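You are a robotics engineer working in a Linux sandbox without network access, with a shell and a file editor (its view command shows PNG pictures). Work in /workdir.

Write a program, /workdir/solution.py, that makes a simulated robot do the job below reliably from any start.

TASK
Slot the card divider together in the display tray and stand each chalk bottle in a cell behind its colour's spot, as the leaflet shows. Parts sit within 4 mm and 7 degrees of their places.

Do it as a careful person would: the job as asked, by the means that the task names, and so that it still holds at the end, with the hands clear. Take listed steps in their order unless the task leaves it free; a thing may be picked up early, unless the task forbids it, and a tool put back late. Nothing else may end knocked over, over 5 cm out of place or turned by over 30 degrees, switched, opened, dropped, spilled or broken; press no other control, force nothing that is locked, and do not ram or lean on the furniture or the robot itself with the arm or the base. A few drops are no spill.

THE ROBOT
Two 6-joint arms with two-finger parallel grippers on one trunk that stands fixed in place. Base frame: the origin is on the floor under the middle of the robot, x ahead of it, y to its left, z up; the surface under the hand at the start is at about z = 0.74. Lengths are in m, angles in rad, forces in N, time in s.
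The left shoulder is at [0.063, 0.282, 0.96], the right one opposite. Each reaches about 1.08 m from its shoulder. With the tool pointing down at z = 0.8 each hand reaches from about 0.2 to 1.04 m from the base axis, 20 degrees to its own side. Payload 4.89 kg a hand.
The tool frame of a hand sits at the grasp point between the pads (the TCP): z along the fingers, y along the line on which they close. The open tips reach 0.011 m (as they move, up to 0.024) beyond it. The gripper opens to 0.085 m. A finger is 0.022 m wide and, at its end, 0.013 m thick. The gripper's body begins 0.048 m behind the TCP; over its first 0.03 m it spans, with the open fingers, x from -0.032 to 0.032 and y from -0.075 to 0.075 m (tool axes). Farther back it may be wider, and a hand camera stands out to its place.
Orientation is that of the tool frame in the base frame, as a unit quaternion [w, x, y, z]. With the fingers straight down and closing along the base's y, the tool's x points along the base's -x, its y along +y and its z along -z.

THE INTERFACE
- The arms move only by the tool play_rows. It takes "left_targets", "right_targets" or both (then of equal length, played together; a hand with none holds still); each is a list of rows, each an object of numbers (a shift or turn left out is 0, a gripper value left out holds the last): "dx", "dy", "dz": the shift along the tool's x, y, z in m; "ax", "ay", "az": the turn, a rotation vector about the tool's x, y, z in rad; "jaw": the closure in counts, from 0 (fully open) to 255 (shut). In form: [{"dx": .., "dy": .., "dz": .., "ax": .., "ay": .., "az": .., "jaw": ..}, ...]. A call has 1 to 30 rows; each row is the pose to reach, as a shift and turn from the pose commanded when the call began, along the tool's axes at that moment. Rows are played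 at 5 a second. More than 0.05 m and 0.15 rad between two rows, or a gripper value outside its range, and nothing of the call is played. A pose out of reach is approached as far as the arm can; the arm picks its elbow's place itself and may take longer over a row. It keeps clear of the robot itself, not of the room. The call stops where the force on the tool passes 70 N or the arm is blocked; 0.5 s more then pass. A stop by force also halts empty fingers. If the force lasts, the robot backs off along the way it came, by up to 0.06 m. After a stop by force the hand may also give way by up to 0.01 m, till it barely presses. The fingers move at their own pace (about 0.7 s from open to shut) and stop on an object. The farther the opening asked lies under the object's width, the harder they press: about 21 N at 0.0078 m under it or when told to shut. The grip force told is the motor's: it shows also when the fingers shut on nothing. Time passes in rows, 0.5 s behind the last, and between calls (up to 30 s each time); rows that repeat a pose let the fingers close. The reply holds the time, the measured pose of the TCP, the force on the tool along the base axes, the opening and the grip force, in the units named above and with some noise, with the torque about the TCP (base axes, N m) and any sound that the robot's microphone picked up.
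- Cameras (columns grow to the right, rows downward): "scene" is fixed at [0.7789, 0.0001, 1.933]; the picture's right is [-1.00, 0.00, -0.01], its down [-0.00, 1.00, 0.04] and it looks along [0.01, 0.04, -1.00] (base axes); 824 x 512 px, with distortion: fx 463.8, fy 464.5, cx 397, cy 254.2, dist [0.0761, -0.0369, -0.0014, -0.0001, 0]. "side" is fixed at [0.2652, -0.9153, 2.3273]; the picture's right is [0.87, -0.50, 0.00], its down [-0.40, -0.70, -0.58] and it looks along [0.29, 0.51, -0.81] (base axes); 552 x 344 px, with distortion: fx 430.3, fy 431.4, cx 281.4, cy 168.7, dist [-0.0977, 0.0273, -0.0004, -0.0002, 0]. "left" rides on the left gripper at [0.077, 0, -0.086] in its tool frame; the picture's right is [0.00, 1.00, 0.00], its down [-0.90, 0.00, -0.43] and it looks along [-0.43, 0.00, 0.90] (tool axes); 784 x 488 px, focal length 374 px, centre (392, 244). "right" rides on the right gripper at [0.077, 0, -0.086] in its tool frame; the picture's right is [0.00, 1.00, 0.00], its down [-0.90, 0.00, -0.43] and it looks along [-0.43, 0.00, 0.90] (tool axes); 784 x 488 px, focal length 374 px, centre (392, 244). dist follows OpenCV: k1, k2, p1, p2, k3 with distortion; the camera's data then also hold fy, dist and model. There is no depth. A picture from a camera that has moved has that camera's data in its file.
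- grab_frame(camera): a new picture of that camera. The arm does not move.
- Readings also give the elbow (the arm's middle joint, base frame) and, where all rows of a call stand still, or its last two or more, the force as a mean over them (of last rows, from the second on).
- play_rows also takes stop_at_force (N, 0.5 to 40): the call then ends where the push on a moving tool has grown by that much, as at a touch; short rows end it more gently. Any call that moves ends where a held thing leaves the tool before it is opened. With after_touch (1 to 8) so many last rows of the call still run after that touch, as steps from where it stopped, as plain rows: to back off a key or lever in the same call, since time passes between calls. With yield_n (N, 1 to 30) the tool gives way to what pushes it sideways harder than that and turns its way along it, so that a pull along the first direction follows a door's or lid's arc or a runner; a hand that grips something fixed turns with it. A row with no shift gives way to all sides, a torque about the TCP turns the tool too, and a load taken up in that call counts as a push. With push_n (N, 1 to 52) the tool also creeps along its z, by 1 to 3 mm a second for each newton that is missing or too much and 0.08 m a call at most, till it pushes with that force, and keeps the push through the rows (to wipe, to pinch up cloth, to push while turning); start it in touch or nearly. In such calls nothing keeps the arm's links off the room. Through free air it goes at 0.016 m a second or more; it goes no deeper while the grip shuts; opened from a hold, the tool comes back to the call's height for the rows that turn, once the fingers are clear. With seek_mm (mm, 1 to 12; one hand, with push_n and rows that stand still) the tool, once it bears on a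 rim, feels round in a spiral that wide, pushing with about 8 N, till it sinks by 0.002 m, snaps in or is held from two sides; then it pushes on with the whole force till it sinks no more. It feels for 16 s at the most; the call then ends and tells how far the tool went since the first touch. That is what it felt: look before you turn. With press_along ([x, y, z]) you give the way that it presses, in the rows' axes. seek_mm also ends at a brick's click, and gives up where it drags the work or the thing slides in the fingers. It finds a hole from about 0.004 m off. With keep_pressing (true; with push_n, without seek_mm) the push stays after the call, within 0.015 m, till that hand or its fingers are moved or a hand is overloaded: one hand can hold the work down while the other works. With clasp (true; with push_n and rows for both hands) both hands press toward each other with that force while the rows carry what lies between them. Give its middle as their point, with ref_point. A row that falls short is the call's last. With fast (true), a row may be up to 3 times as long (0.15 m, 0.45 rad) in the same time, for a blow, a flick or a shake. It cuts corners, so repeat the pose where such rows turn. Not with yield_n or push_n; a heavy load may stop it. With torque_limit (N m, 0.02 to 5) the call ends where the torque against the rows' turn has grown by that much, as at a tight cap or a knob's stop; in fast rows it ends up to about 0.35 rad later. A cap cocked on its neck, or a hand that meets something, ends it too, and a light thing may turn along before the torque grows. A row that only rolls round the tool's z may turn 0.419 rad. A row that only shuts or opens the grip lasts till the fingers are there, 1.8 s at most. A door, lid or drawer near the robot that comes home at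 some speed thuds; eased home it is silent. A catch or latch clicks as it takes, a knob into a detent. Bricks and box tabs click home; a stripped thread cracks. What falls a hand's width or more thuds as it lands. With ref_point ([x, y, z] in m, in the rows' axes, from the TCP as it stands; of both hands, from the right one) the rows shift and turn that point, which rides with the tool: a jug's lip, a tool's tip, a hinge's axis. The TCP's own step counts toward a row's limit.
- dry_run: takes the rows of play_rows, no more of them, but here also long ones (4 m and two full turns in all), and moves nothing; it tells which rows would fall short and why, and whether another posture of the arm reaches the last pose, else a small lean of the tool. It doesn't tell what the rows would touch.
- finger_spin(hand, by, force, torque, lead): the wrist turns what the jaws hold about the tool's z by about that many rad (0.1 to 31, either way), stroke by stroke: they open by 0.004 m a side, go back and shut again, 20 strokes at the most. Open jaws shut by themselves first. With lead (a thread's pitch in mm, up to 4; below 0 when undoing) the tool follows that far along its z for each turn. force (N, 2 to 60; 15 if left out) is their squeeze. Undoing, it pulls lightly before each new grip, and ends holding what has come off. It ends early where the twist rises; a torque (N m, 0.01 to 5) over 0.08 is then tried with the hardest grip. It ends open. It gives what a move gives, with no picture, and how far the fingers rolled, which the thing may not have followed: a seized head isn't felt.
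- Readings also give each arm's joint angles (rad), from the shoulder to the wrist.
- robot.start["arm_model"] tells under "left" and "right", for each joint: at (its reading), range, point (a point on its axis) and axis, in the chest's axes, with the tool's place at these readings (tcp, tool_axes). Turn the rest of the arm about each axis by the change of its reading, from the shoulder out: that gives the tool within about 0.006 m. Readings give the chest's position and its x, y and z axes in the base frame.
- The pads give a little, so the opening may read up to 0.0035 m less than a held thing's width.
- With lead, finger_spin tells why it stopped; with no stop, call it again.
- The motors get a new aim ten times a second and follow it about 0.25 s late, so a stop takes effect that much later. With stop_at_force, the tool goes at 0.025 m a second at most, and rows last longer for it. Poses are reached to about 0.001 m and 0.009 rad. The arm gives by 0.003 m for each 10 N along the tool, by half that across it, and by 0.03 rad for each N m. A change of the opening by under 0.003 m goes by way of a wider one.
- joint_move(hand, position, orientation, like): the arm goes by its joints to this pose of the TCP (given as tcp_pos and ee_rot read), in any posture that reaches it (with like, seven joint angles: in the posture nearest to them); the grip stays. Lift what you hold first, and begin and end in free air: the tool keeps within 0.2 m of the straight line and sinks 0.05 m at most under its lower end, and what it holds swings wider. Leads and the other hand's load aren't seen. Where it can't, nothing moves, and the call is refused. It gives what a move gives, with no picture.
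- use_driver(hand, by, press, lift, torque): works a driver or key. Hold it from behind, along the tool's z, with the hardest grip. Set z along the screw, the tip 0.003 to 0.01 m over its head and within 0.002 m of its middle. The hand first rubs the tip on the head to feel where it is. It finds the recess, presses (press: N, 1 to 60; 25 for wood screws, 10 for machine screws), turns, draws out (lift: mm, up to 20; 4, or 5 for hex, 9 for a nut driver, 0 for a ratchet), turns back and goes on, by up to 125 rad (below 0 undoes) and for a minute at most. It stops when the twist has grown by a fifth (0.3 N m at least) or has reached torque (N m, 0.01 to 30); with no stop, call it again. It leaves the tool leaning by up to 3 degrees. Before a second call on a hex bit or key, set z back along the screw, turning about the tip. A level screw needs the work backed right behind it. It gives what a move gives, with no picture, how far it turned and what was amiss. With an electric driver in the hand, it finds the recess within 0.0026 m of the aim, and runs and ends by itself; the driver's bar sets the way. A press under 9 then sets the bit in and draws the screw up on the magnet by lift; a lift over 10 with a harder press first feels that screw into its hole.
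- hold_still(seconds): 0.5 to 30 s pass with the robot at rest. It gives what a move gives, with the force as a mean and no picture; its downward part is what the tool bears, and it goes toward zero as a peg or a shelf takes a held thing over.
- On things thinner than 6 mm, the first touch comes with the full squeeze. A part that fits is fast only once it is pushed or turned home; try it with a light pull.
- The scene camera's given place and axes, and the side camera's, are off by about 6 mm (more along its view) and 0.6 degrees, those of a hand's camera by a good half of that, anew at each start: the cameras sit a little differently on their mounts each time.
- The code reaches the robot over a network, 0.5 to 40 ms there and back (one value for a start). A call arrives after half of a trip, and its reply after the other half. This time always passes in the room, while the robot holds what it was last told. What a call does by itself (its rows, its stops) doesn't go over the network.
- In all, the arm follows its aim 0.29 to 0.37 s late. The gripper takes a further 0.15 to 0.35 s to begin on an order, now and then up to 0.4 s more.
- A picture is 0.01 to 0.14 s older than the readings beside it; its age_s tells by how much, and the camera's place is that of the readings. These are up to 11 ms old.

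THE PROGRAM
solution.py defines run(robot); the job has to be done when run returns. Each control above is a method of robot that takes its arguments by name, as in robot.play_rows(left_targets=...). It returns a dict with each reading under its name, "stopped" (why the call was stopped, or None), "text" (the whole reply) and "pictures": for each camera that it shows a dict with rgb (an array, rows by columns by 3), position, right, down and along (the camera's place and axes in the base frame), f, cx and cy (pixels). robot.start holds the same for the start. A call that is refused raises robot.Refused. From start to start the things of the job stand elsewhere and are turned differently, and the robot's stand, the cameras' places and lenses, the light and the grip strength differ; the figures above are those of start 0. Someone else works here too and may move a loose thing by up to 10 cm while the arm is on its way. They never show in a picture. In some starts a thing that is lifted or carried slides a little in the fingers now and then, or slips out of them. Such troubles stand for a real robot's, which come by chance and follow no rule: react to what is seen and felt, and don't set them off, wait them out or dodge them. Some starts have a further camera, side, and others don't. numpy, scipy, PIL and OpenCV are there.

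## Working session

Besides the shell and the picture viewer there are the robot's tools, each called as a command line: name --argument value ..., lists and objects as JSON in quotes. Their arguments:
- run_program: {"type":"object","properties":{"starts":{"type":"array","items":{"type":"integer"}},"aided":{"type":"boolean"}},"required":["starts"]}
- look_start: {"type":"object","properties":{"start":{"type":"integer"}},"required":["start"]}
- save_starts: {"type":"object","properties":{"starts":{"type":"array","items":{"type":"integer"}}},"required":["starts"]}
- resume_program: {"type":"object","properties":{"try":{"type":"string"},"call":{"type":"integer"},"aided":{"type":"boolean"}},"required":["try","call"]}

Start 0 reads:
clock: 0.0
left_tcp_pos: [0.5887, 0.2964, 1.0495]
left_ee_rot: [0.0, 0.0, 1.0, 0.0]
left_force: [-0.2, -0.9, 0.6]
left_moment: [-0.02, -0.01, 0.0]
left_grip_width: 0.0854
left_gripper_force: 0.0
left_joint angles: [-0.021, 0.105, 0.0, 1.7, 1.805, 1.571, -0.021]
left_elbow: [0.107, 0.4169, 1.3843]
right_tcp_pos: [0.6052, -0.1412, 1.0419]
right_ee_rot: [0.0, 0.0, 1.0, 0.0]
right_force: [-0.2, 0.4, 0.2]
right_moment: [0.01, -0.01, -0.03]
right_grip_width: 0.0856
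right_gripper_force: 0.0
right_joint angles: [0.253, 0.274, 0.0, 1.515, 1.789, 1.571, 0.253]
right_elbow: [0.169, -0.3863, 1.3687]
chest position: [0.0, -0.0001, 0.9599]
chest axes: [[1.0, -0.0004, 0.0], [0.0004, 1.0, 0.0], [0.0, 0.0, 1.0]]
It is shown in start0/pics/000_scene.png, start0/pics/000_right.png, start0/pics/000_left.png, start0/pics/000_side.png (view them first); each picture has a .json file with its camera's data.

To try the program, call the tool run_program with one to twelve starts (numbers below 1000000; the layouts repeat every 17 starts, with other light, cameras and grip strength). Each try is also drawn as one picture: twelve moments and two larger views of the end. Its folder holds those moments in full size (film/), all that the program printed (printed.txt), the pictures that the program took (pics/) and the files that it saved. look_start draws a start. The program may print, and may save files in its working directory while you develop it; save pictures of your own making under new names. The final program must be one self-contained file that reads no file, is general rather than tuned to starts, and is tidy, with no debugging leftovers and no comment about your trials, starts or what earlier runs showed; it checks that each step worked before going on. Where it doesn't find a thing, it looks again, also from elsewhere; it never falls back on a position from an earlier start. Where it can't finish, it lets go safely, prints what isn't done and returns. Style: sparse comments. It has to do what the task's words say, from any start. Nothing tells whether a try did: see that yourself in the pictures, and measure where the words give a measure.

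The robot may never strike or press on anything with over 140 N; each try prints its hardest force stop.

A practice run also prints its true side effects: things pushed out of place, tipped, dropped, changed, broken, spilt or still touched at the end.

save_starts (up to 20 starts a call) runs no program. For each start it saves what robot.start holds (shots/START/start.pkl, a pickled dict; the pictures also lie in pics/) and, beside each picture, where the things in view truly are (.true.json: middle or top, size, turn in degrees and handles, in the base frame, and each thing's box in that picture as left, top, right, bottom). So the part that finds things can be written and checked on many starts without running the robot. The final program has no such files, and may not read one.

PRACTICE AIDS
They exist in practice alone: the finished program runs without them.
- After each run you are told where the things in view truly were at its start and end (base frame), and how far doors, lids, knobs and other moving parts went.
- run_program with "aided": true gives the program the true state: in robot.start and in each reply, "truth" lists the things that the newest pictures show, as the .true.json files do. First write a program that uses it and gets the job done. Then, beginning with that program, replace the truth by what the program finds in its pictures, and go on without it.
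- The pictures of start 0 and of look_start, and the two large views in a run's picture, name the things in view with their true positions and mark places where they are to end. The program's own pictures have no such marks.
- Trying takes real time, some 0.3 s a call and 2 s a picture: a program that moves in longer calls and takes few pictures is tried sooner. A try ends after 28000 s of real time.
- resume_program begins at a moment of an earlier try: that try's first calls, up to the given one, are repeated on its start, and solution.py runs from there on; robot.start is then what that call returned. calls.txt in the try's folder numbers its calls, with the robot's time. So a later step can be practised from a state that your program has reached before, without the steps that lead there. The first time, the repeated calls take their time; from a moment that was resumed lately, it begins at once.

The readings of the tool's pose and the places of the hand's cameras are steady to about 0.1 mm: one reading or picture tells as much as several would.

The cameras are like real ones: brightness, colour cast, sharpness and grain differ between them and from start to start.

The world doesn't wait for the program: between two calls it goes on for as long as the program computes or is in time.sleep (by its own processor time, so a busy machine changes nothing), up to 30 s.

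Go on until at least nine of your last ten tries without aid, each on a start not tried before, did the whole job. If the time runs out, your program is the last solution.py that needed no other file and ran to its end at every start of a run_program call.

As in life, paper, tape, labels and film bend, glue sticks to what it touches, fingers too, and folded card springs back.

```bash
cd /workdir; ls -laR . | head -50; cat start0/pics/*.json; nproc; free -g; python3 -c "import cv2, numpy, scipy; print(cv2.__version__, numpy.__version__, scipy.__version__)"
```

```text
.:
total 16
drwxr-xr-x  4 agent agent 4096 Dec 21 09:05 .
drwxr-xr-x 22 root  root  4096 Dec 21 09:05 ..
drwxr-xr-x  2 agent agent 4096 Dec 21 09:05 pics
drwxr-xr-x  3 agent agent 4096 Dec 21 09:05 start0

./pics:
total 8
drwxr-xr-x 2 agent agent 4096 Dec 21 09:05 .
drwxr-xr-x 4 agent agent 4096 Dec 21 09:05 ..

./start0:
total 12
drwxr-xr-x 3 agent agent 4096 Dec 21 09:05 .
drwxr-xr-x 4 agent agent 4096 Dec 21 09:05 ..
drwxr-xr-x 2 agent agent 4096 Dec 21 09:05 pics

./start0/pics:
total 1676
drwxr-xr-x 2 agent agent   4096 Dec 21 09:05 .
drwxr-xr-x 3 agent agent   4096 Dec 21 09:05 ..
-rw-r--r-- 1 agent agent    195 Jan  1  1970 000_left.json
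-rw-r--r-- 1 agent agent 424866 Jan  1  1970 000_left.png
-rw-r--r-- 1 agent agent    195 Jan  1  1970 000_right.json
-rw-r--r-- 1 agent agent 460554 Jan  1  1970 000_right.png
-rw-r--r-- 1 agent agent    278 Jan  1  1970 000_scene.json
-rw-r--r-- 1 agent agent 525426 Jan  1  1970 000_scene.png
-rw-r--r-- 1 agent agent    279 Jan  1  1970 000_side.json
-rw-r--r-- 1 agent agent 273385 Jan  1  1970 000_side.png
{"position": [0.5118, 0.296, 1.1363], "right": [0.0007, 1.0, 0.0002], "down": [0.9019, -0.0006, 0.4319], "along": [0.4319, -0.0001, -0.9019], "f": 374.4, "cx": 392.0, "cy": 244.0, "age_s": 0.046}{"position": [0.5291, -0.1412, 1.1279], "right": [0.0009, 1.0, 0.0005], "down": [0.9023, -0.001, 0.4311], "along": [0.4311, 0.0001, -0.9023], "f": 374.4, "cx": 392.0, "cy": 244.0, "age_s": 0.042}{"position": [0.7789, 0.0001, 1.933], "right": [-0.9999, 0.0004, -0.0144], "down": [-0.0002, 0.9992, 0.0411], "along": [0.0144, 0.0411, -0.999], "f": 463.8, "cx": 397.0, "cy": 254.2, "fy": 464.5, "dist": [0.0761, -0.0369, -0.0014, -0.0001, 0], "model": "radial", "age_s": 0.022}{"position": [0.2652, -0.9153, 2.3273], "right": [0.8689, -0.4951, 0.0], "down": [-0.4016, -0.7048, -0.5847], "along": [0.2895, 0.5081, -0.8112], "f": 430.3, "cx": 281.4, "cy": 168.7, "fy": 431.4, "dist": [-0.0977, 0.0273, -0.0004, -0.0002, 0], "model": "radial", "age_s": 0.046}2
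               total        used        free      shared  buff/cache   available
Mem:               3           0           3           0           0           3
Swap:              0           0           0
4.12.0 2.3.5 1.16.1
```

View /workdir/start0/pics/000_scene.png

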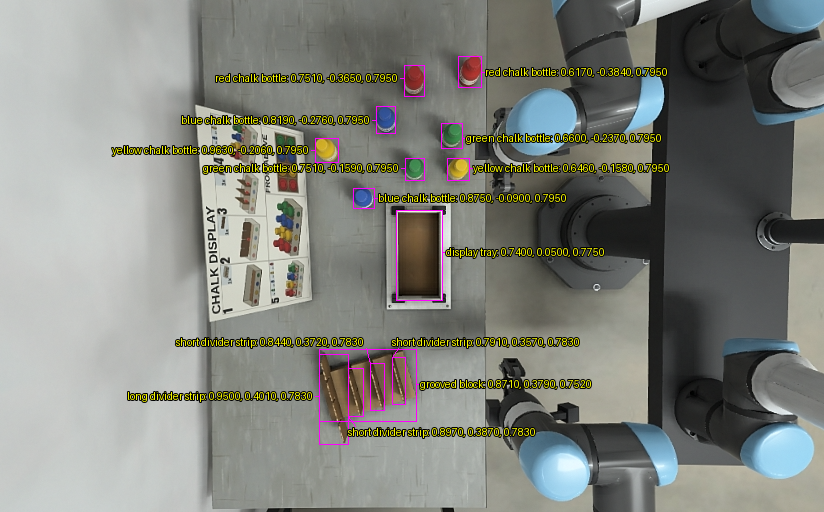

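View /workdir/start0/pics/000_right.png

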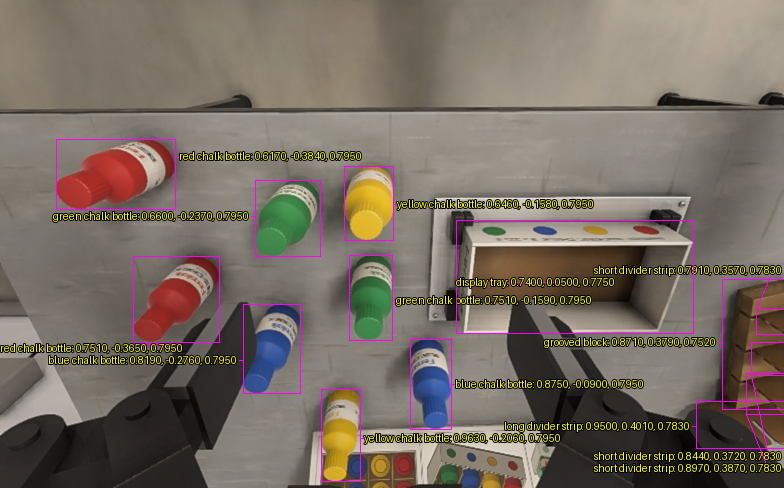

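View /workdir/start0/pics/000_left.png

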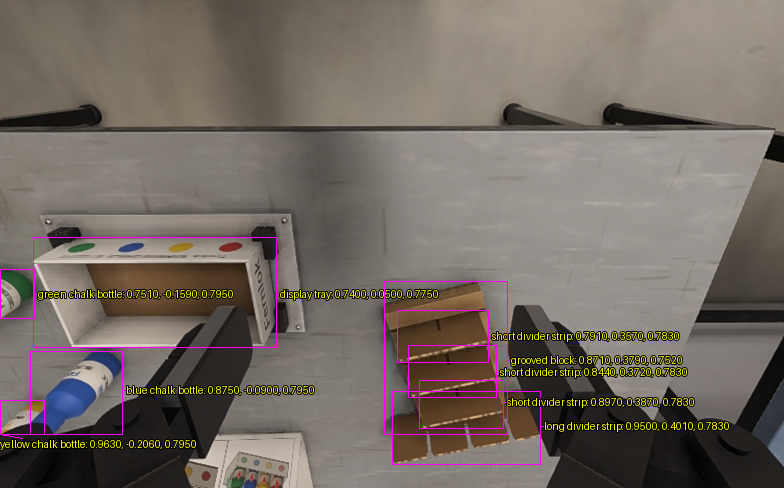

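View /workdir/start0/pics/000_side.png

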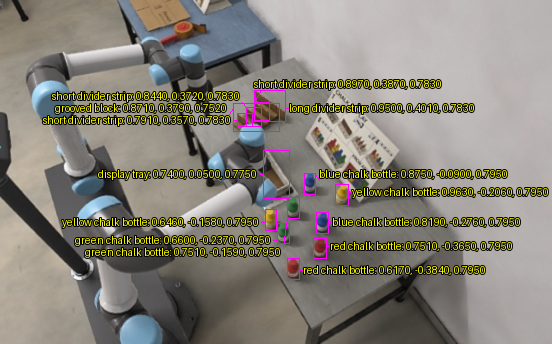

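save_starts --starts '[0,1,2,3,4,5,6,7,8,9,10,11,12,13,14,15,16]'

```text
shots/0: start.pkl, pics/000_scene.true.json, pics/000_right.true.json, pics/000_left.true.json, pics/000_side.true.json
shots/1: start.pkl, pics/000_scene.true.json, pics/000_right.true.json, pics/000_left.true.json, pics/000_side.true.json
shots/2: start.pkl, pics/000_scene.true.json, pics/000_right.true.json, pics/000_left.true.json, pics/000_side.true.json
shots/3: start.pkl, pics/000_scene.true.json, pics/000_right.true.json, pics/000_left.true.json, pics/000_side.true.json
shots/4: start.pkl, pics/000_scene.true.json, pics/000_right.true.json, pics/000_left.true.json, pics/000_side.true.json
shots/5: start.pkl, pics/000_scene.true.json, pics/000_right.true.json, pics/000_left.true.json, pics/000_side.true.json
shots/6: start.pkl, pics/000_scene.true.json, pics/000_right.true.json, pics/000_left.true.json, pics/000_side.true.json
shots/7: start.pkl, pics/000_scene.true.json, pics/000_right.true.json, pics/000_left.true.json, pics/000_side.true.json
shots/8: start.pkl, pics/000_scene.true.json, pics/000_right.true.json, pics/000_left.true.json, pics/000_side.true.json
shots/9: start.pkl, pics/000_scene.true.json, pics/000_right.true.json, pics/000_left.true.json, pics/000_side.true.json
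shots/10: start.pkl, pics/000_scene.true.json, pics/000_right.true.json, pics/000_left.true.json, pics/000_side.true.json
shots/11: start.pkl, pics/000_scene.true.json, pics/000_right.true.json, pics/000_left.true.json, pics/000_side.true.json
shots/12: start.pkl, pics/000_scene.true.json, pics/000_right.true.json, pics/000_left.true.json, pics/000_side.true.json
shots/13: start.pkl, pics/000_scene.true.json, pics/000_right.true.json, pics/000_left.true.json, pics/000_side.true.json
shots/14: start.pkl, pics/000_scene.true.json, pics/000_right.true.json, pics/000_left.true.json, pics/000_side.true.json
shots/15: start.pkl, pics/000_scene.true.json, pics/000_right.true.json, pics/000_left.true.json, pics/000_side.true.json
shots/16: start.pkl, pics/000_scene.true.json, pics/000_right.true.json, pics/000_left.true.json, pics/000_side.true.json
```

```bash
cd /workdir; ls -R shots/0 shots/1; cat shots/0/pics/000_scene.true.json; python3 -c "
import pickle
s=pickle.load(open('shots/0/start.pkl','rb'))
for k,v in s.items():
    if k=='pictures':
        for c,p in v.items(): print(c,{a:(b if a!='rgb' else b.shape) for a,b in p.items()})
    else: print(k,v)
"
```

```text
shots/0:
pics
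start.pkl

shots/0/pics:
000_left.json
000_left.png
000_left.true.json
000_right.json
000_right.png
000_right.true.json
000_scene.json
000_scene.png
000_scene.true.json
000_side.json
000_side.png
000_side.true.json

shots/1:
pics
start.pkl

shots/1/pics:
000_left.json
000_left.png
000_left.true.json
000_right.json
000_right.png
000_right.true.json
000_scene.json
000_scene.png
000_scene.true.json
000_side.json
000_side.png
000_side.true.json
{"time_s": 0.0, "things": [{"name": "long divider strip", "centre": [0.95, 0.401, 0.783], "size": [0.207, 0.003, 0.07], "yaw": -74.0, "tilt": 0, "foot_top_z": [0.748, 0.818], "box": [319, 354, 348, 444]}, {"name": "short divider strip", "centre": [0.791, 0.357, 0.783], "size": [0.101, 0.003, 0.07], "yaw": -74.0, "tilt": 0, "foot_top_z": [0.748, 0.818], "box": [392, 357, 405, 404]}, {"name": "short divider strip", "centre": [0.844, 0.372, 0.783], "size": [0.101, 0.003, 0.07], "yaw": -74.0, "tilt": 0, "foot_top_z": [0.748, 0.818], "box": [370, 363, 384, 410]}, {"name": "short divider strip", "centre": [0.897, 0.387, 0.783], "size": [0.101, 0.003, 0.07], "yaw": -74.0, "tilt": 0, "foot_top_z": [0.748, 0.818], "box": [348, 368, 363, 416]}, {"name": "red chalk bottle", "centre": [0.751, -0.365, 0.795], "size": [0.045, 0.045, 0.111], "yaw": 135.0, "tilt": 0, "foot_top_z": [0.74, 0.851], "box": [404, 65, 424, 96]}, {"name": "red chalk bottle", "centre": [0.617, -0.384, 0.795], "size": [0.045, 0.045, 0.111], "yaw": -5.0, "tilt": 0, "foot_top_z": [0.74, 0.851], "box": [458, 56, 481, 87]}, {"name": "yellow chalk bottle", "centre": [0.646, -0.158, 0.795], "size": [0.045, 0.045, 0.111], "yaw": -86.0, "tilt": 0, "foot_top_z": [0.74, 0.851], "box": [447, 158, 469, 180]}, {"name": "yellow chalk bottle", "centre": [0.963, -0.206, 0.795], "size": [0.045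, 0.045, 0.111], "yaw": -125.0, "tilt": 0, "foot_top_z": [0.74, 0.851], "box": [315, 138, 338, 162]}, {"name": "blue chalk bottle", "centre": [0.875, -0.09, 0.795], "size": [0.045, 0.045, 0.111], "yaw": 41.0, "tilt": 0, "foot_top_z": [0.74, 0.851], "box": [353, 188, 374, 208]}, {"name": "blue chalk bottle", "centre": [0.819, -0.276, 0.795], "size": [0.045, 0.045, 0.111], "yaw": 127.0, "tilt": 0, "foot_top_z": [0.74, 0.851], "box": [376, 106, 395, 133]}, {"name": "green chalk bottle", "centre": [0.751, -0.159, 0.795], "size": [0.045, 0.045, 0.111], "yaw": -50.0, "tilt": 0, "foot_top_z": [0.74, 0.851], "box": [405, 158, 424, 180]}, {"name": "green chalk bottle", "centre": [0.66, -0.237, 0.795], "size": [0.045, 0.045, 0.111], "yaw": -16.0, "tilt": 0, "foot_top_z": [0.74, 0.851], "box": [441, 123, 462, 148]}, {"name": "display tray", "centre": [0.74, 0.05, 0.775], "size": [0.216, 0.11, 0.058], "yaw": -90.0, "tilt": 0, "foot_top_z": [0.746, 0.804], "box": [396, 210, 442, 300]}, {"name": "grooved block", "centre": [0.871, 0.379, 0.752], "size": [0.12, 0.22, 0.024], "yaw": -74.0, "tilt": 0, "foot_top_z": [0.74, 0.764], "box": [319, 349, 416, 421]}]}stopped None
text clock: 0.0
left_tcp_pos: [0.5887, 0.2964, 1.0495]
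left_ee_rot: [0.0, 0.0, 1.0, 0.0]
left_force: [-0.2, -0.9, 0.6]
left_moment: [-0.02, -0.01, 0.0]
left_grip_width: 0.0854
left_gripper_force: 0.0
left_joint angles: [-0.021, 0.105, 0.0, 1.7, 1.805, 1.571, -0.021]
left_elbow: [0.107, 0.4169, 1.3843]
right_tcp_pos: [0.6052, -0.1412, 1.0419]
right_ee_rot: [0.0, 0.0, 1.0, 0.0]
right_force: [-0.2, 0.4, 0.2]
right_moment: [0.01, -0.01, -0.03]
right_grip_width: 0.0856
right_gripper_force: 0.0
right_joint angles: [0.253, 0.274, 0.0, 1.515, 1.789, 1.571, 0.253]
right_elbow: [0.169, -0.3863, 1.3687]
chest position: [0.0, -0.0001, 0.9599]
chest axes: [[1.0, -0.0004, 0.0], [0.0004, 1.0, 0.0], [0.0, 0.0, 1.0]]
clock 0.0
left_tcp_pos [0.5887, 0.2964, 1.0495]
left_ee_rot [0.0, 0.0, 1.0, 0.0]
left_force [-0.2, -0.9, 0.6]
left_moment [-0.02, -0.01, 0.0]
left_grip_width 0.0854
left_gripper_force 0.0
left_joint angles [-0.021, 0.105, 0.0, 1.7, 1.805, 1.571, -0.021]
left_elbow [0.107, 0.4169, 1.3843]
right_tcp_pos [0.6052, -0.1412, 1.0419]
right_ee_rot [0.0, 0.0, 1.0, 0.0]
right_force [-0.2, 0.4, 0.2]
right_moment [0.01, -0.01, -0.03]
right_grip_width 0.0856
right_gripper_force 0.0
right_joint angles [0.253, 0.274, 0.0, 1.515, 1.789, 1.571, 0.253]
right_elbow [0.169, -0.3863, 1.3687]
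chest position [0.0, -0.0001, 0.9599]
chest axes [[1.0, -0.0004, 0.0], [0.0004, 1.0, 0.0], [0.0, 0.0, 1.0]]
scene {'position': array([7.789e-01, 1.000e-04, 1.933e+00]), 'right': array([-9.999e-01,  4.000e-04, -1.440e-02]), 'down': array([-2.000e-04,  9.992e-01,  4.110e-02]), 'along': array([ 0.0144,  0.0411, -0.999 ]), 'f': 463.8, 'cx': 397.0, 'cy': 254.2, 'fy': 464.5, 'dist': array([ 0.0761, -0.0369, -0.0014, -0.0001,  0.    ]), 'model': 'radial', 'age_s': 0.022, 'rgb': (512, 824, 3)}
right {'position': array([ 0.5291, -0.1412,  1.1279]), 'right': array([9.e-04, 1.e+00, 5.e-04]), 'down': array([ 0.9023, -0.001 ,  0.4311]), 'along': array([ 4.311e-01,  1.000e-04, -9.023e-01]), 'f': 374.4, 'cx': 392.0, 'cy': 244.0, 'age_s': 0.042, 'rgb': (488, 784, 3)}
left {'position': array([0.5118, 0.296 , 1.1363]), 'right': array([7.e-04, 1.e+00, 2.e-04]), 'down': array([ 9.019e-01, -6.000e-04,  4.319e-01]), 'along': array([ 4.319e-01, -1.000e-04, -9.019e-01]), 'f': 374.4, 'cx': 392.0, 'cy': 244.0, 'age_s': 0.046, 'rgb': (488, 784, 3)}
side {'position': array([ 0.2652, -0.9153,  2.3273]), 'right': array([ 0.8689, -0.4951,  0.    ]), 'down': array([-0.4016, -0.7048, -0.5847]), 'along': array([ 0.2895,  0.5081, -0.8112]), 'f': 430.3, 'cx': 281.4, 'cy': 168.7, 'fy': 431.4, 'dist': array([-0.0977,  0.0273, -0.0004, -0.0002,  0.    ]), 'model': 'radial', 'age_s': 0.046, 'rgb': (344, 552, 3)}
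arm_model {'left': {'at': [-0.02059, 0.10489, 0.0, 1.70013, 1.80537, 1.57045, -0.02077], 'range': [[-2.96706, 2.96706], [-1.65806, 1.95477], [0.0, 0.0], [0.03491, 2.86234], [-1.15192, 4.76475], [-2.96706, 2.96706], [-3.05433, 3.05433]], 'point': [[0.06, 0.42, 0.0], [0.0628, 0.282, 0.0], [0.0628, 0.282, 0.0], [0.1047, 0.4139, 0.4227], [0.4859, 0.4218, 0.3317], [0.4885, 0.2948, 0.3317], [0.5885, 0.2968, 0.2317]], 'axis': [[0.0, 0.0, -1.0], [-0.0206, 0.9998, 0.0], [0.0, 0.0, 0.0], [-0.0206, 0.9998, 0.0], [0.0206, -0.9998, 0.0], [0.9998, 0.0206, 0.0003], [-0.0003, 0.0003, 1.0]], 'slides': [False, False, False, False, False, False, False], 'tcp': [0.5885, 0.2968, 0.0897], 'tool_axes': [[-1.0, 0.0002, -0.0003], [0.0002, 1.0, -0.0003], [0.0003, -0.0003, -1.0]]}, 'right': {'at': [0.2522, 0.27402, 0.0, 1.51582, 1.78966, 1.57027, 0.25237], 'range': [[-2.96706, 2.96706], [-1.65806, 1.95477], [0.0, 0.0], [0.03491, 2.86234], [-1.15192, 4.76475], [-2.96706, 2.96706], [-3.05433, 3.05433]], 'point': [[0.06, -0.42, 0.0], [0.0256, -0.2864, 0.0], [0.0256, -0.2864, 0.0], [0.1696, -0.3845, 0.4091], [0.5402, -0.289, 0.324], [0.5085, -0.1661, 0.324], [0.6053, -0.1411, 0.224]], 'axis': [[0.0, 0.0, 1.0], [-0.2495, 0.9684, 0.0], [0.0, 0.0, 0.0], [-0.2495, 0.9684, 0.0], [0.2495, -0.9684, 0.0], [-0.9684, -0.2495, 0.0002], [-0.0003, 0.0005, -1.0]], 'slides': [False, False, False, False, False, False, False], 'tcp': [0.6052, -0.141, 0.0819], 'tool_axes': [[-1.0, 0.0002, 0.0003], [0.0002, 1.0, 0.0005], [-0.0003, 0.0005, -1.0]]}}
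```

```bash
cd /workdir; mkdir -p v; cat > montage.py <<'E'
import pickle, numpy as np, cv2, json
ims=[]
for i in range(17):
    s=pickle.load(open(f'shots/{i}/start.pkl','rb'))
    im=s['pictures']['scene']['rgb'][:,:,::-1].copy()
    cv2.putText(im,str(i),(10,30),0,1,(0,0,255),2)
    ims.append(im)
    t=json.load(open(f'shots/{i}/pics/000_scene.true.json'))['things']
    print(i, list(s['pictures']), s['left_tcp_pos'], s['right_tcp_pos'], s['chest position'], s['pictures']['scene']['position'], im.shape)
    for x in t: print('   ',x['name'],x['centre'],x['size'],x['yaw'],x['foot_top_z'])
for k in range(0,17,6):
    g=ims[k:k+6]
    g=[cv2.resize(a,(824,512)) for a in g]
    while len(g)<6: g.append(np.zeros_like(g[0]))
    cv2.imwrite(f'v/m{k}.png',np.vstack([np.hstack(g[j:j+2]) for j in (0,2,4)]))
E
python3 montage.py | grep -v bottle
```

```text
0 ['scene', 'right', 'left', 'side'] [0.5887, 0.2964, 1.0495] [0.6052, -0.1412, 1.0419] [0.0, -0.0001, 0.9599] [7.789e-01 1.000e-04 1.933e+00] (512, 824, 3)
    long divider strip [0.95, 0.401, 0.783] [0.207, 0.003, 0.07] -74.0 [0.748, 0.818]
    short divider strip [0.791, 0.357, 0.783] [0.101, 0.003, 0.07] -74.0 [0.748, 0.818]
    short divider strip [0.844, 0.372, 0.783] [0.101, 0.003, 0.07] -74.0 [0.748, 0.818]
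    short divider strip [0.897, 0.387, 0.783] [0.101, 0.003, 0.07] -74.0 [0.748, 0.818]
    display tray [0.74, 0.05, 0.775] [0.216, 0.11, 0.058] -90.0 [0.746, 0.804]
    grooved block [0.871, 0.379, 0.752] [0.12, 0.22, 0.024] -74.0 [0.74, 0.764]
1 ['scene', 'right', 'left', 'side'] [0.6042, 0.2183, 1.0518] [0.6237, -0.2489, 1.0836] [0.0, -0.0001, 0.96] [ 0.5775 -0.4132  1.8205] (512, 824, 3)
    long divider strip [0.804, 0.282, 0.783] [0.207, 0.003, 0.07] -70.0 [0.748, 0.818]
    short divider strip [0.649, 0.226, 0.783] [0.101, 0.003, 0.07] -70.0 [0.748, 0.818]
    short divider strip [0.701, 0.245, 0.783] [0.101, 0.003, 0.07] -70.0 [0.748, 0.818]
    short divider strip [0.753, 0.264, 0.783] [0.101, 0.003, 0.07] -70.0 [0.748, 0.818]
    grooved block [0.727, 0.254, 0.752] [0.12, 0.22, 0.024] -70.0 [0.74, 0.764]
    display tray [0.74, -0.1, 0.775] [0.216, 0.11, 0.058] -90.0 [0.746, 0.804]
2 ['scene', 'right', 'left', 'side'] [0.5513, 0.3009, 1.0291] [0.6945, -0.3219, 1.0103] [-0.0001, 0.0, 0.96] [0.4763 0.1522 1.7841] (512, 824, 3)
    long divider strip [0.942, 0.278, 0.783] [0.207, 0.003, 0.07] -107.0 [0.748, 0.818]
    short divider strip [0.784, 0.326, 0.783] [0.101, 0.003, 0.07] -107.0 [0.748, 0.818]
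    short divider strip [0.837, 0.31, 0.783] [0.101, 0.003, 0.07] -107.0 [0.748, 0.818]
    short divider strip [0.889, 0.294, 0.783] [0.101, 0.003, 0.07] -107.0 [0.748, 0.818]
    display tray [0.79, 0.0, 0.775] [0.216, 0.11, 0.058] -90.0 [0.746, 0.804]
    grooved block [0.863, 0.302, 0.752] [0.12, 0.22, 0.024] -107.0 [0.74, 0.764]
3 ['scene', 'right', 'left', 'side'] [0.5442, 0.1333, 1.0749] [0.5162, -0.2178, 1.0817] [0.0, -0.0001, 0.9601] [ 0.5118 -0.3351  1.8141] (512, 824, 3)
    long divider strip [0.902, 0.225, 0.783] [0.207, 0.003, 0.07] -98.0 [0.748, 0.818]
    short divider strip [0.738, 0.248, 0.783] [0.101, 0.003, 0.07] -98.0 [0.748, 0.818]
    short divider strip [0.793, 0.24, 0.783] [0.101, 0.003, 0.07] -98.0 [0.748, 0.818]
    short divider strip [0.847, 0.233, 0.783] [0.101, 0.003, 0.07] -98.0 [0.748, 0.818]
    display tray [0.79, -0.1, 0.775] [0.216, 0.11, 0.058] -90.0 [0.746, 0.804]
    grooved block [0.82, 0.236, 0.752] [0.12, 0.22, 0.024] -98.0 [0.74, 0.764]
4 ['scene', 'right', 'left', 'side'] [0.5961, 0.0876, 1.0156] [0.5309, -0.2812, 1.0425] [0.0001, -0.0001, 0.9601] [ 0.4286 -0.3266  1.8576] (512, 824, 3)
    long divider strip [0.869, 0.178, 0.783] [0.207, 0.003, 0.07] -104.0 [0.748, 0.818]
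    short divider strip [0.709, 0.219, 0.783] [0.101, 0.003, 0.07] -104.0 [0.748, 0.818]
    short divider strip [0.762, 0.205, 0.783] [0.101, 0.003, 0.07] -104.0 [0.748, 0.818]
    short divider strip [0.816, 0.192, 0.783] [0.101, 0.003, 0.07] -104.0 [0.748, 0.818]
    grooved block [0.789, 0.198, 0.752] [0.12, 0.22, 0.024] -104.0 [0.74, 0.764]
    display tray [0.74, -0.15, 0.775] [0.216, 0.11, 0.058] -90.0 [0.746, 0.804]
5 ['scene', 'right', 'left', 'side'] [0.546, 0.1264, 1.0347] [0.6188, -0.4045, 0.9989] [-0.0001, 0.0, 0.9599] [0.5173 0.0602 1.8204] (512, 824, 3)
    long divider strip [0.937, 0.11, 0.783] [0.207, 0.003, 0.07] -97.0 [0.748, 0.818]
    short divider strip [0.774, 0.131, 0.783] [0.101, 0.003, 0.07] -97.0 [0.748, 0.818]
    short divider strip [0.828, 0.124, 0.783] [0.101, 0.003, 0.07] -97.0 [0.748, 0.818]
    short divider strip [0.883, 0.117, 0.783] [0.101, 0.003, 0.07] -97.0 [0.748, 0.818]
    display tray [0.74, -0.1, 0.775] [0.216, 0.11, 0.058] -90.0 [0.746, 0.804]
    grooved block [0.856, 0.12, 0.752] [0.12, 0.22, 0.024] -97.0 [0.74, 0.764]
6 ['scene', 'right', 'left', 'side'] [0.6466, 0.2487, 1.0432] [0.6013, -0.171, 1.1018] [-0.0001, 0.0002, 0.9601] [0.8314 0.3678 2.19  ] (512, 824, 3)
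    long divider strip [0.917, 0.31, 0.783] [0.207, 0.003, 0.07] -107.0 [0.748, 0.818]
    short divider strip [0.76, 0.359, 0.783] [0.101, 0.003, 0.07] -107.0 [0.748, 0.818]
    short divider strip [0.812, 0.343, 0.783] [0.101, 0.003, 0.07] -107.0 [0.748, 0.818]
    short divider strip [0.865, 0.326, 0.783] [0.101, 0.003, 0.07] -107.0 [0.748, 0.818]
    grooved block [0.838, 0.335, 0.752] [0.12, 0.22, 0.024] -107.0 [0.74, 0.764]
    display tray [0.74, 0.0, 0.775] [0.216, 0.11, 0.058] -90.0 [0.746, 0.804]
7 ['scene', 'right', 'left', 'side'] [0.655, 0.1523, 1.0437] [0.5257, -0.342, 0.9958] [-0.0, 0.0002, 0.9599] [ 0.4281 -0.1468  1.8275] (512, 824, 3)
    long divider strip [0.9, 0.141, 0.783] [0.207, 0.003, 0.07] -108.0 [0.748, 0.818]
    short divider strip [0.743, 0.191, 0.783] [0.101, 0.003, 0.07] -108.0 [0.748, 0.818]
    short divider strip [0.795, 0.174, 0.783] [0.101, 0.003, 0.07] -108.0 [0.748, 0.818]
    short divider strip [0.848, 0.157, 0.783] [0.101, 0.003, 0.07] -108.0 [0.748, 0.818]
    grooved block [0.822, 0.166, 0.752] [0.12, 0.22, 0.024] -108.0 [0.74, 0.764]
    display tray [0.74, -0.1, 0.775] [0.216, 0.11, 0.058] -90.0 [0.746, 0.804]
8 ['scene', 'right', 'left', 'side'] [0.6449, 0.198, 1.017] [0.6352, -0.431, 1.0818] [-0.0001, 0.0001, 0.9601] [ 0.4819 -0.0245  1.7901] (512, 824, 3)
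    long divider strip [0.919, 0.151, 0.783] [0.207, 0.003, 0.07] -79.0 [0.748, 0.818]
    short divider strip [0.757, 0.12, 0.783] [0.101, 0.003, 0.07] -79.0 [0.748, 0.818]
    short divider strip [0.811, 0.13, 0.783] [0.101, 0.003, 0.07] -79.0 [0.748, 0.818]
    short divider strip [0.865, 0.141, 0.783] [0.101, 0.003, 0.07] -79.0 [0.748, 0.818]
    grooved block [0.838, 0.135, 0.752] [0.12, 0.22, 0.024] -79.0 [0.74, 0.764]
    display tray [0.84, -0.1, 0.775] [0.216, 0.11, 0.058] -90.0 [0.746, 0.804]
9 ['scene', 'right', 'left', 'side'] [0.5215, 0.3207, 1.0638] [0.5913, -0.1339, 1.0075] [-0.0, -0.0001, 0.96] [0.5383 0.0298 1.8322] (512, 824, 3)
    long divider strip [0.995, 0.373, 0.783] [0.207, 0.003, 0.07] -110.0 [0.748, 0.818]
    short divider strip [0.84, 0.428, 0.783] [0.101, 0.003, 0.07] -110.0 [0.748, 0.818]
    short divider strip [0.892, 0.409, 0.783] [0.101, 0.003, 0.07] -110.0 [0.748, 0.818]
    short divider strip [0.943, 0.391, 0.783] [0.101, 0.003, 0.07] -110.0 [0.748, 0.818]
    display tray [0.84, 0.05, 0.775] [0.216, 0.11, 0.058] -90.0 [0.746, 0.804]
10 ['scene', 'right', 'left', 'side'] [0.5257, 0.1947, 1.0899] [0.6281, -0.2992, 1.0065] [-0.0002, -0.0, 0.96] [ 0.7006 -0.0829  1.8441] (512, 824, 3)
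    long divider strip [0.89, 0.293, 0.783] [0.207, 0.003, 0.07] -91.0 [0.748, 0.818]
    short divider strip [0.725, 0.295, 0.783] [0.101, 0.003, 0.07] -91.0 [0.748, 0.818]
    short divider strip [0.78, 0.295, 0.783] [0.101, 0.003, 0.07] -91.0 [0.748, 0.818]
    short divider strip [0.835, 0.294, 0.783] [0.101, 0.003, 0.07] -91.0 [0.748, 0.818]
    display tray [0.79, 0.05, 0.775] [0.216, 0.11, 0.058] -90.0 [0.746, 0.804]
11 ['scene', 'right', 'left', 'side'] [0.5484, 0.2303, 1.0414] [0.6455, -0.3398, 1.0677] [-0.0, -0.0, 0.9602] [ 0.5873 -0.0305  1.9025] (512, 824, 3)
    long divider strip [0.959, 0.239, 0.783] [0.207, 0.003, 0.07] -65.0 [0.748, 0.818]
    short divider strip [0.81, 0.17, 0.783] [0.101, 0.003, 0.07] -65.0 [0.748, 0.818]
    short divider strip [0.859, 0.193, 0.783] [0.101, 0.003, 0.07] -65.0 [0.748, 0.818]
    short divider strip [0.909, 0.216, 0.783] [0.101, 0.003, 0.07] -65.0 [0.748, 0.818]
    display tray [0.79, -0.1, 0.775] [0.216, 0.11, 0.058] -90.0 [0.746, 0.804]
    grooved block [0.884, 0.204, 0.752] [0.12, 0.22, 0.024] -65.0 [0.74, 0.764]
12 ['scene', 'right', 'left', 'side'] [0.5317, 0.1777, 1.0581] [0.6568, -0.3487, 1.0435] [-0.0, 0.0001, 0.9601] [0.5693 0.2526 1.8484] (512, 824, 3)
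    long divider strip [0.97, 0.273, 0.783] [0.207, 0.003, 0.07] -56.0 [0.748, 0.818]
    short divider strip [0.833, 0.182, 0.783] [0.101, 0.003, 0.07] -56.0 [0.748, 0.818]
    short divider strip [0.878, 0.212, 0.783] [0.101, 0.003, 0.07] -56.0 [0.748, 0.818]
    short divider strip [0.924, 0.243, 0.783] [0.101, 0.003, 0.07] -56.0 [0.748, 0.818]
    display tray [0.79, -0.05, 0.775] [0.216, 0.11, 0.058] -90.0 [0.746, 0.804]
13 ['scene', 'right', 'left', 'side'] [0.5711, 0.1868, 1.0896] [0.6959, -0.382, 1.0387] [0.0001, -0.0001, 0.9601] [0.3405 0.155  2.1859] (512, 824, 3)
    long divider strip [0.853, 0.284, 0.783] [0.207, 0.003, 0.07] -91.0 [0.748, 0.818]
    short divider strip [0.688, 0.287, 0.783] [0.101, 0.003, 0.07] -91.0 [0.748, 0.818]
    short divider strip [0.743, 0.286, 0.783] [0.101, 0.003, 0.07] -91.0 [0.748, 0.818]
    short divider strip [0.798, 0.285, 0.783] [0.101, 0.003, 0.07] -91.0 [0.748, 0.818]
    grooved block [0.771, 0.286, 0.752] [0.12, 0.22, 0.024] -91.0 [0.74, 0.764]
    display tray [0.74, -0.05, 0.775] [0.216, 0.11, 0.058] -90.0 [0.746, 0.804]
14 ['scene', 'right', 'left', 'side'] [0.6752, 0.3277, 1.0785] [0.5428, -0.2765, 1.0153] [0.0001, 0.0001, 0.96] [ 0.5692 -0.0448  1.855 ] (512, 824, 3)
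    long divider strip [0.807, 0.271, 0.783] [0.207, 0.003, 0.07] -84.0 [0.748, 0.818]
    short divider strip [0.643, 0.254, 0.783] [0.101, 0.003, 0.07] -84.0 [0.748, 0.818]
    short divider strip [0.698, 0.26, 0.783] [0.101, 0.003, 0.07] -84.0 [0.748, 0.818]
    short divider strip [0.752, 0.266, 0.783] [0.101, 0.003, 0.07] -84.0 [0.748, 0.818]
    grooved block [0.725, 0.263, 0.752] [0.12, 0.22, 0.024] -84.0 [0.74, 0.764]
    display tray [0.74, -0.05, 0.775] [0.216, 0.11, 0.058] -90.0 [0.746, 0.804]
15 ['scene', 'right', 'left', 'side'] [0.5442, 0.1342, 1.0165] [0.668, -0.3799, 1.0233] [0.0, 0.0, 0.96] [0.7948 0.1483 1.7826] (512, 824, 3)
    long divider strip [0.789, 0.154, 0.783] [0.207, 0.003, 0.07] -119.0 [0.748, 0.818]
    short divider strip [0.645, 0.236, 0.783] [0.101, 0.003, 0.07] -119.0 [0.748, 0.818]
    short divider strip [0.693, 0.209, 0.783] [0.101, 0.003, 0.07] -119.0 [0.748, 0.818]
    short divider strip [0.741, 0.181, 0.783] [0.101, 0.003, 0.07] -119.0 [0.748, 0.818]
    grooved block [0.717, 0.195, 0.752] [0.12, 0.22, 0.024] -119.0 [0.74, 0.764]
    display tray [0.74, -0.15, 0.775] [0.216, 0.11, 0.058] -90.0 [0.746, 0.804]
16 ['scene', 'right', 'left', 'side'] [0.415, 0.5717, 1.122] [0.5572, -0.3377, 1.0562] [-0.0, 0.0001, 0.9599] [0.3877 0.1765 1.9942] (512, 824, 3)
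    long divider strip [0.899, 0.194, 0.783] [0.207, 0.003, 0.07] -68.0 [0.748, 0.818]
    short divider strip [0.746, 0.133, 0.783] [0.101, 0.003, 0.07] -68.0 [0.748, 0.818]
    short divider strip [0.797, 0.153, 0.783] [0.101, 0.003, 0.07] -68.0 [0.748, 0.818]
    short divider strip [0.848, 0.173, 0.783] [0.101, 0.003, 0.07] -68.0 [0.748, 0.818]
    display tray [0.74, -0.1, 0.775] [0.216, 0.11, 0.058] -90.0 [0.746, 0.804]
```

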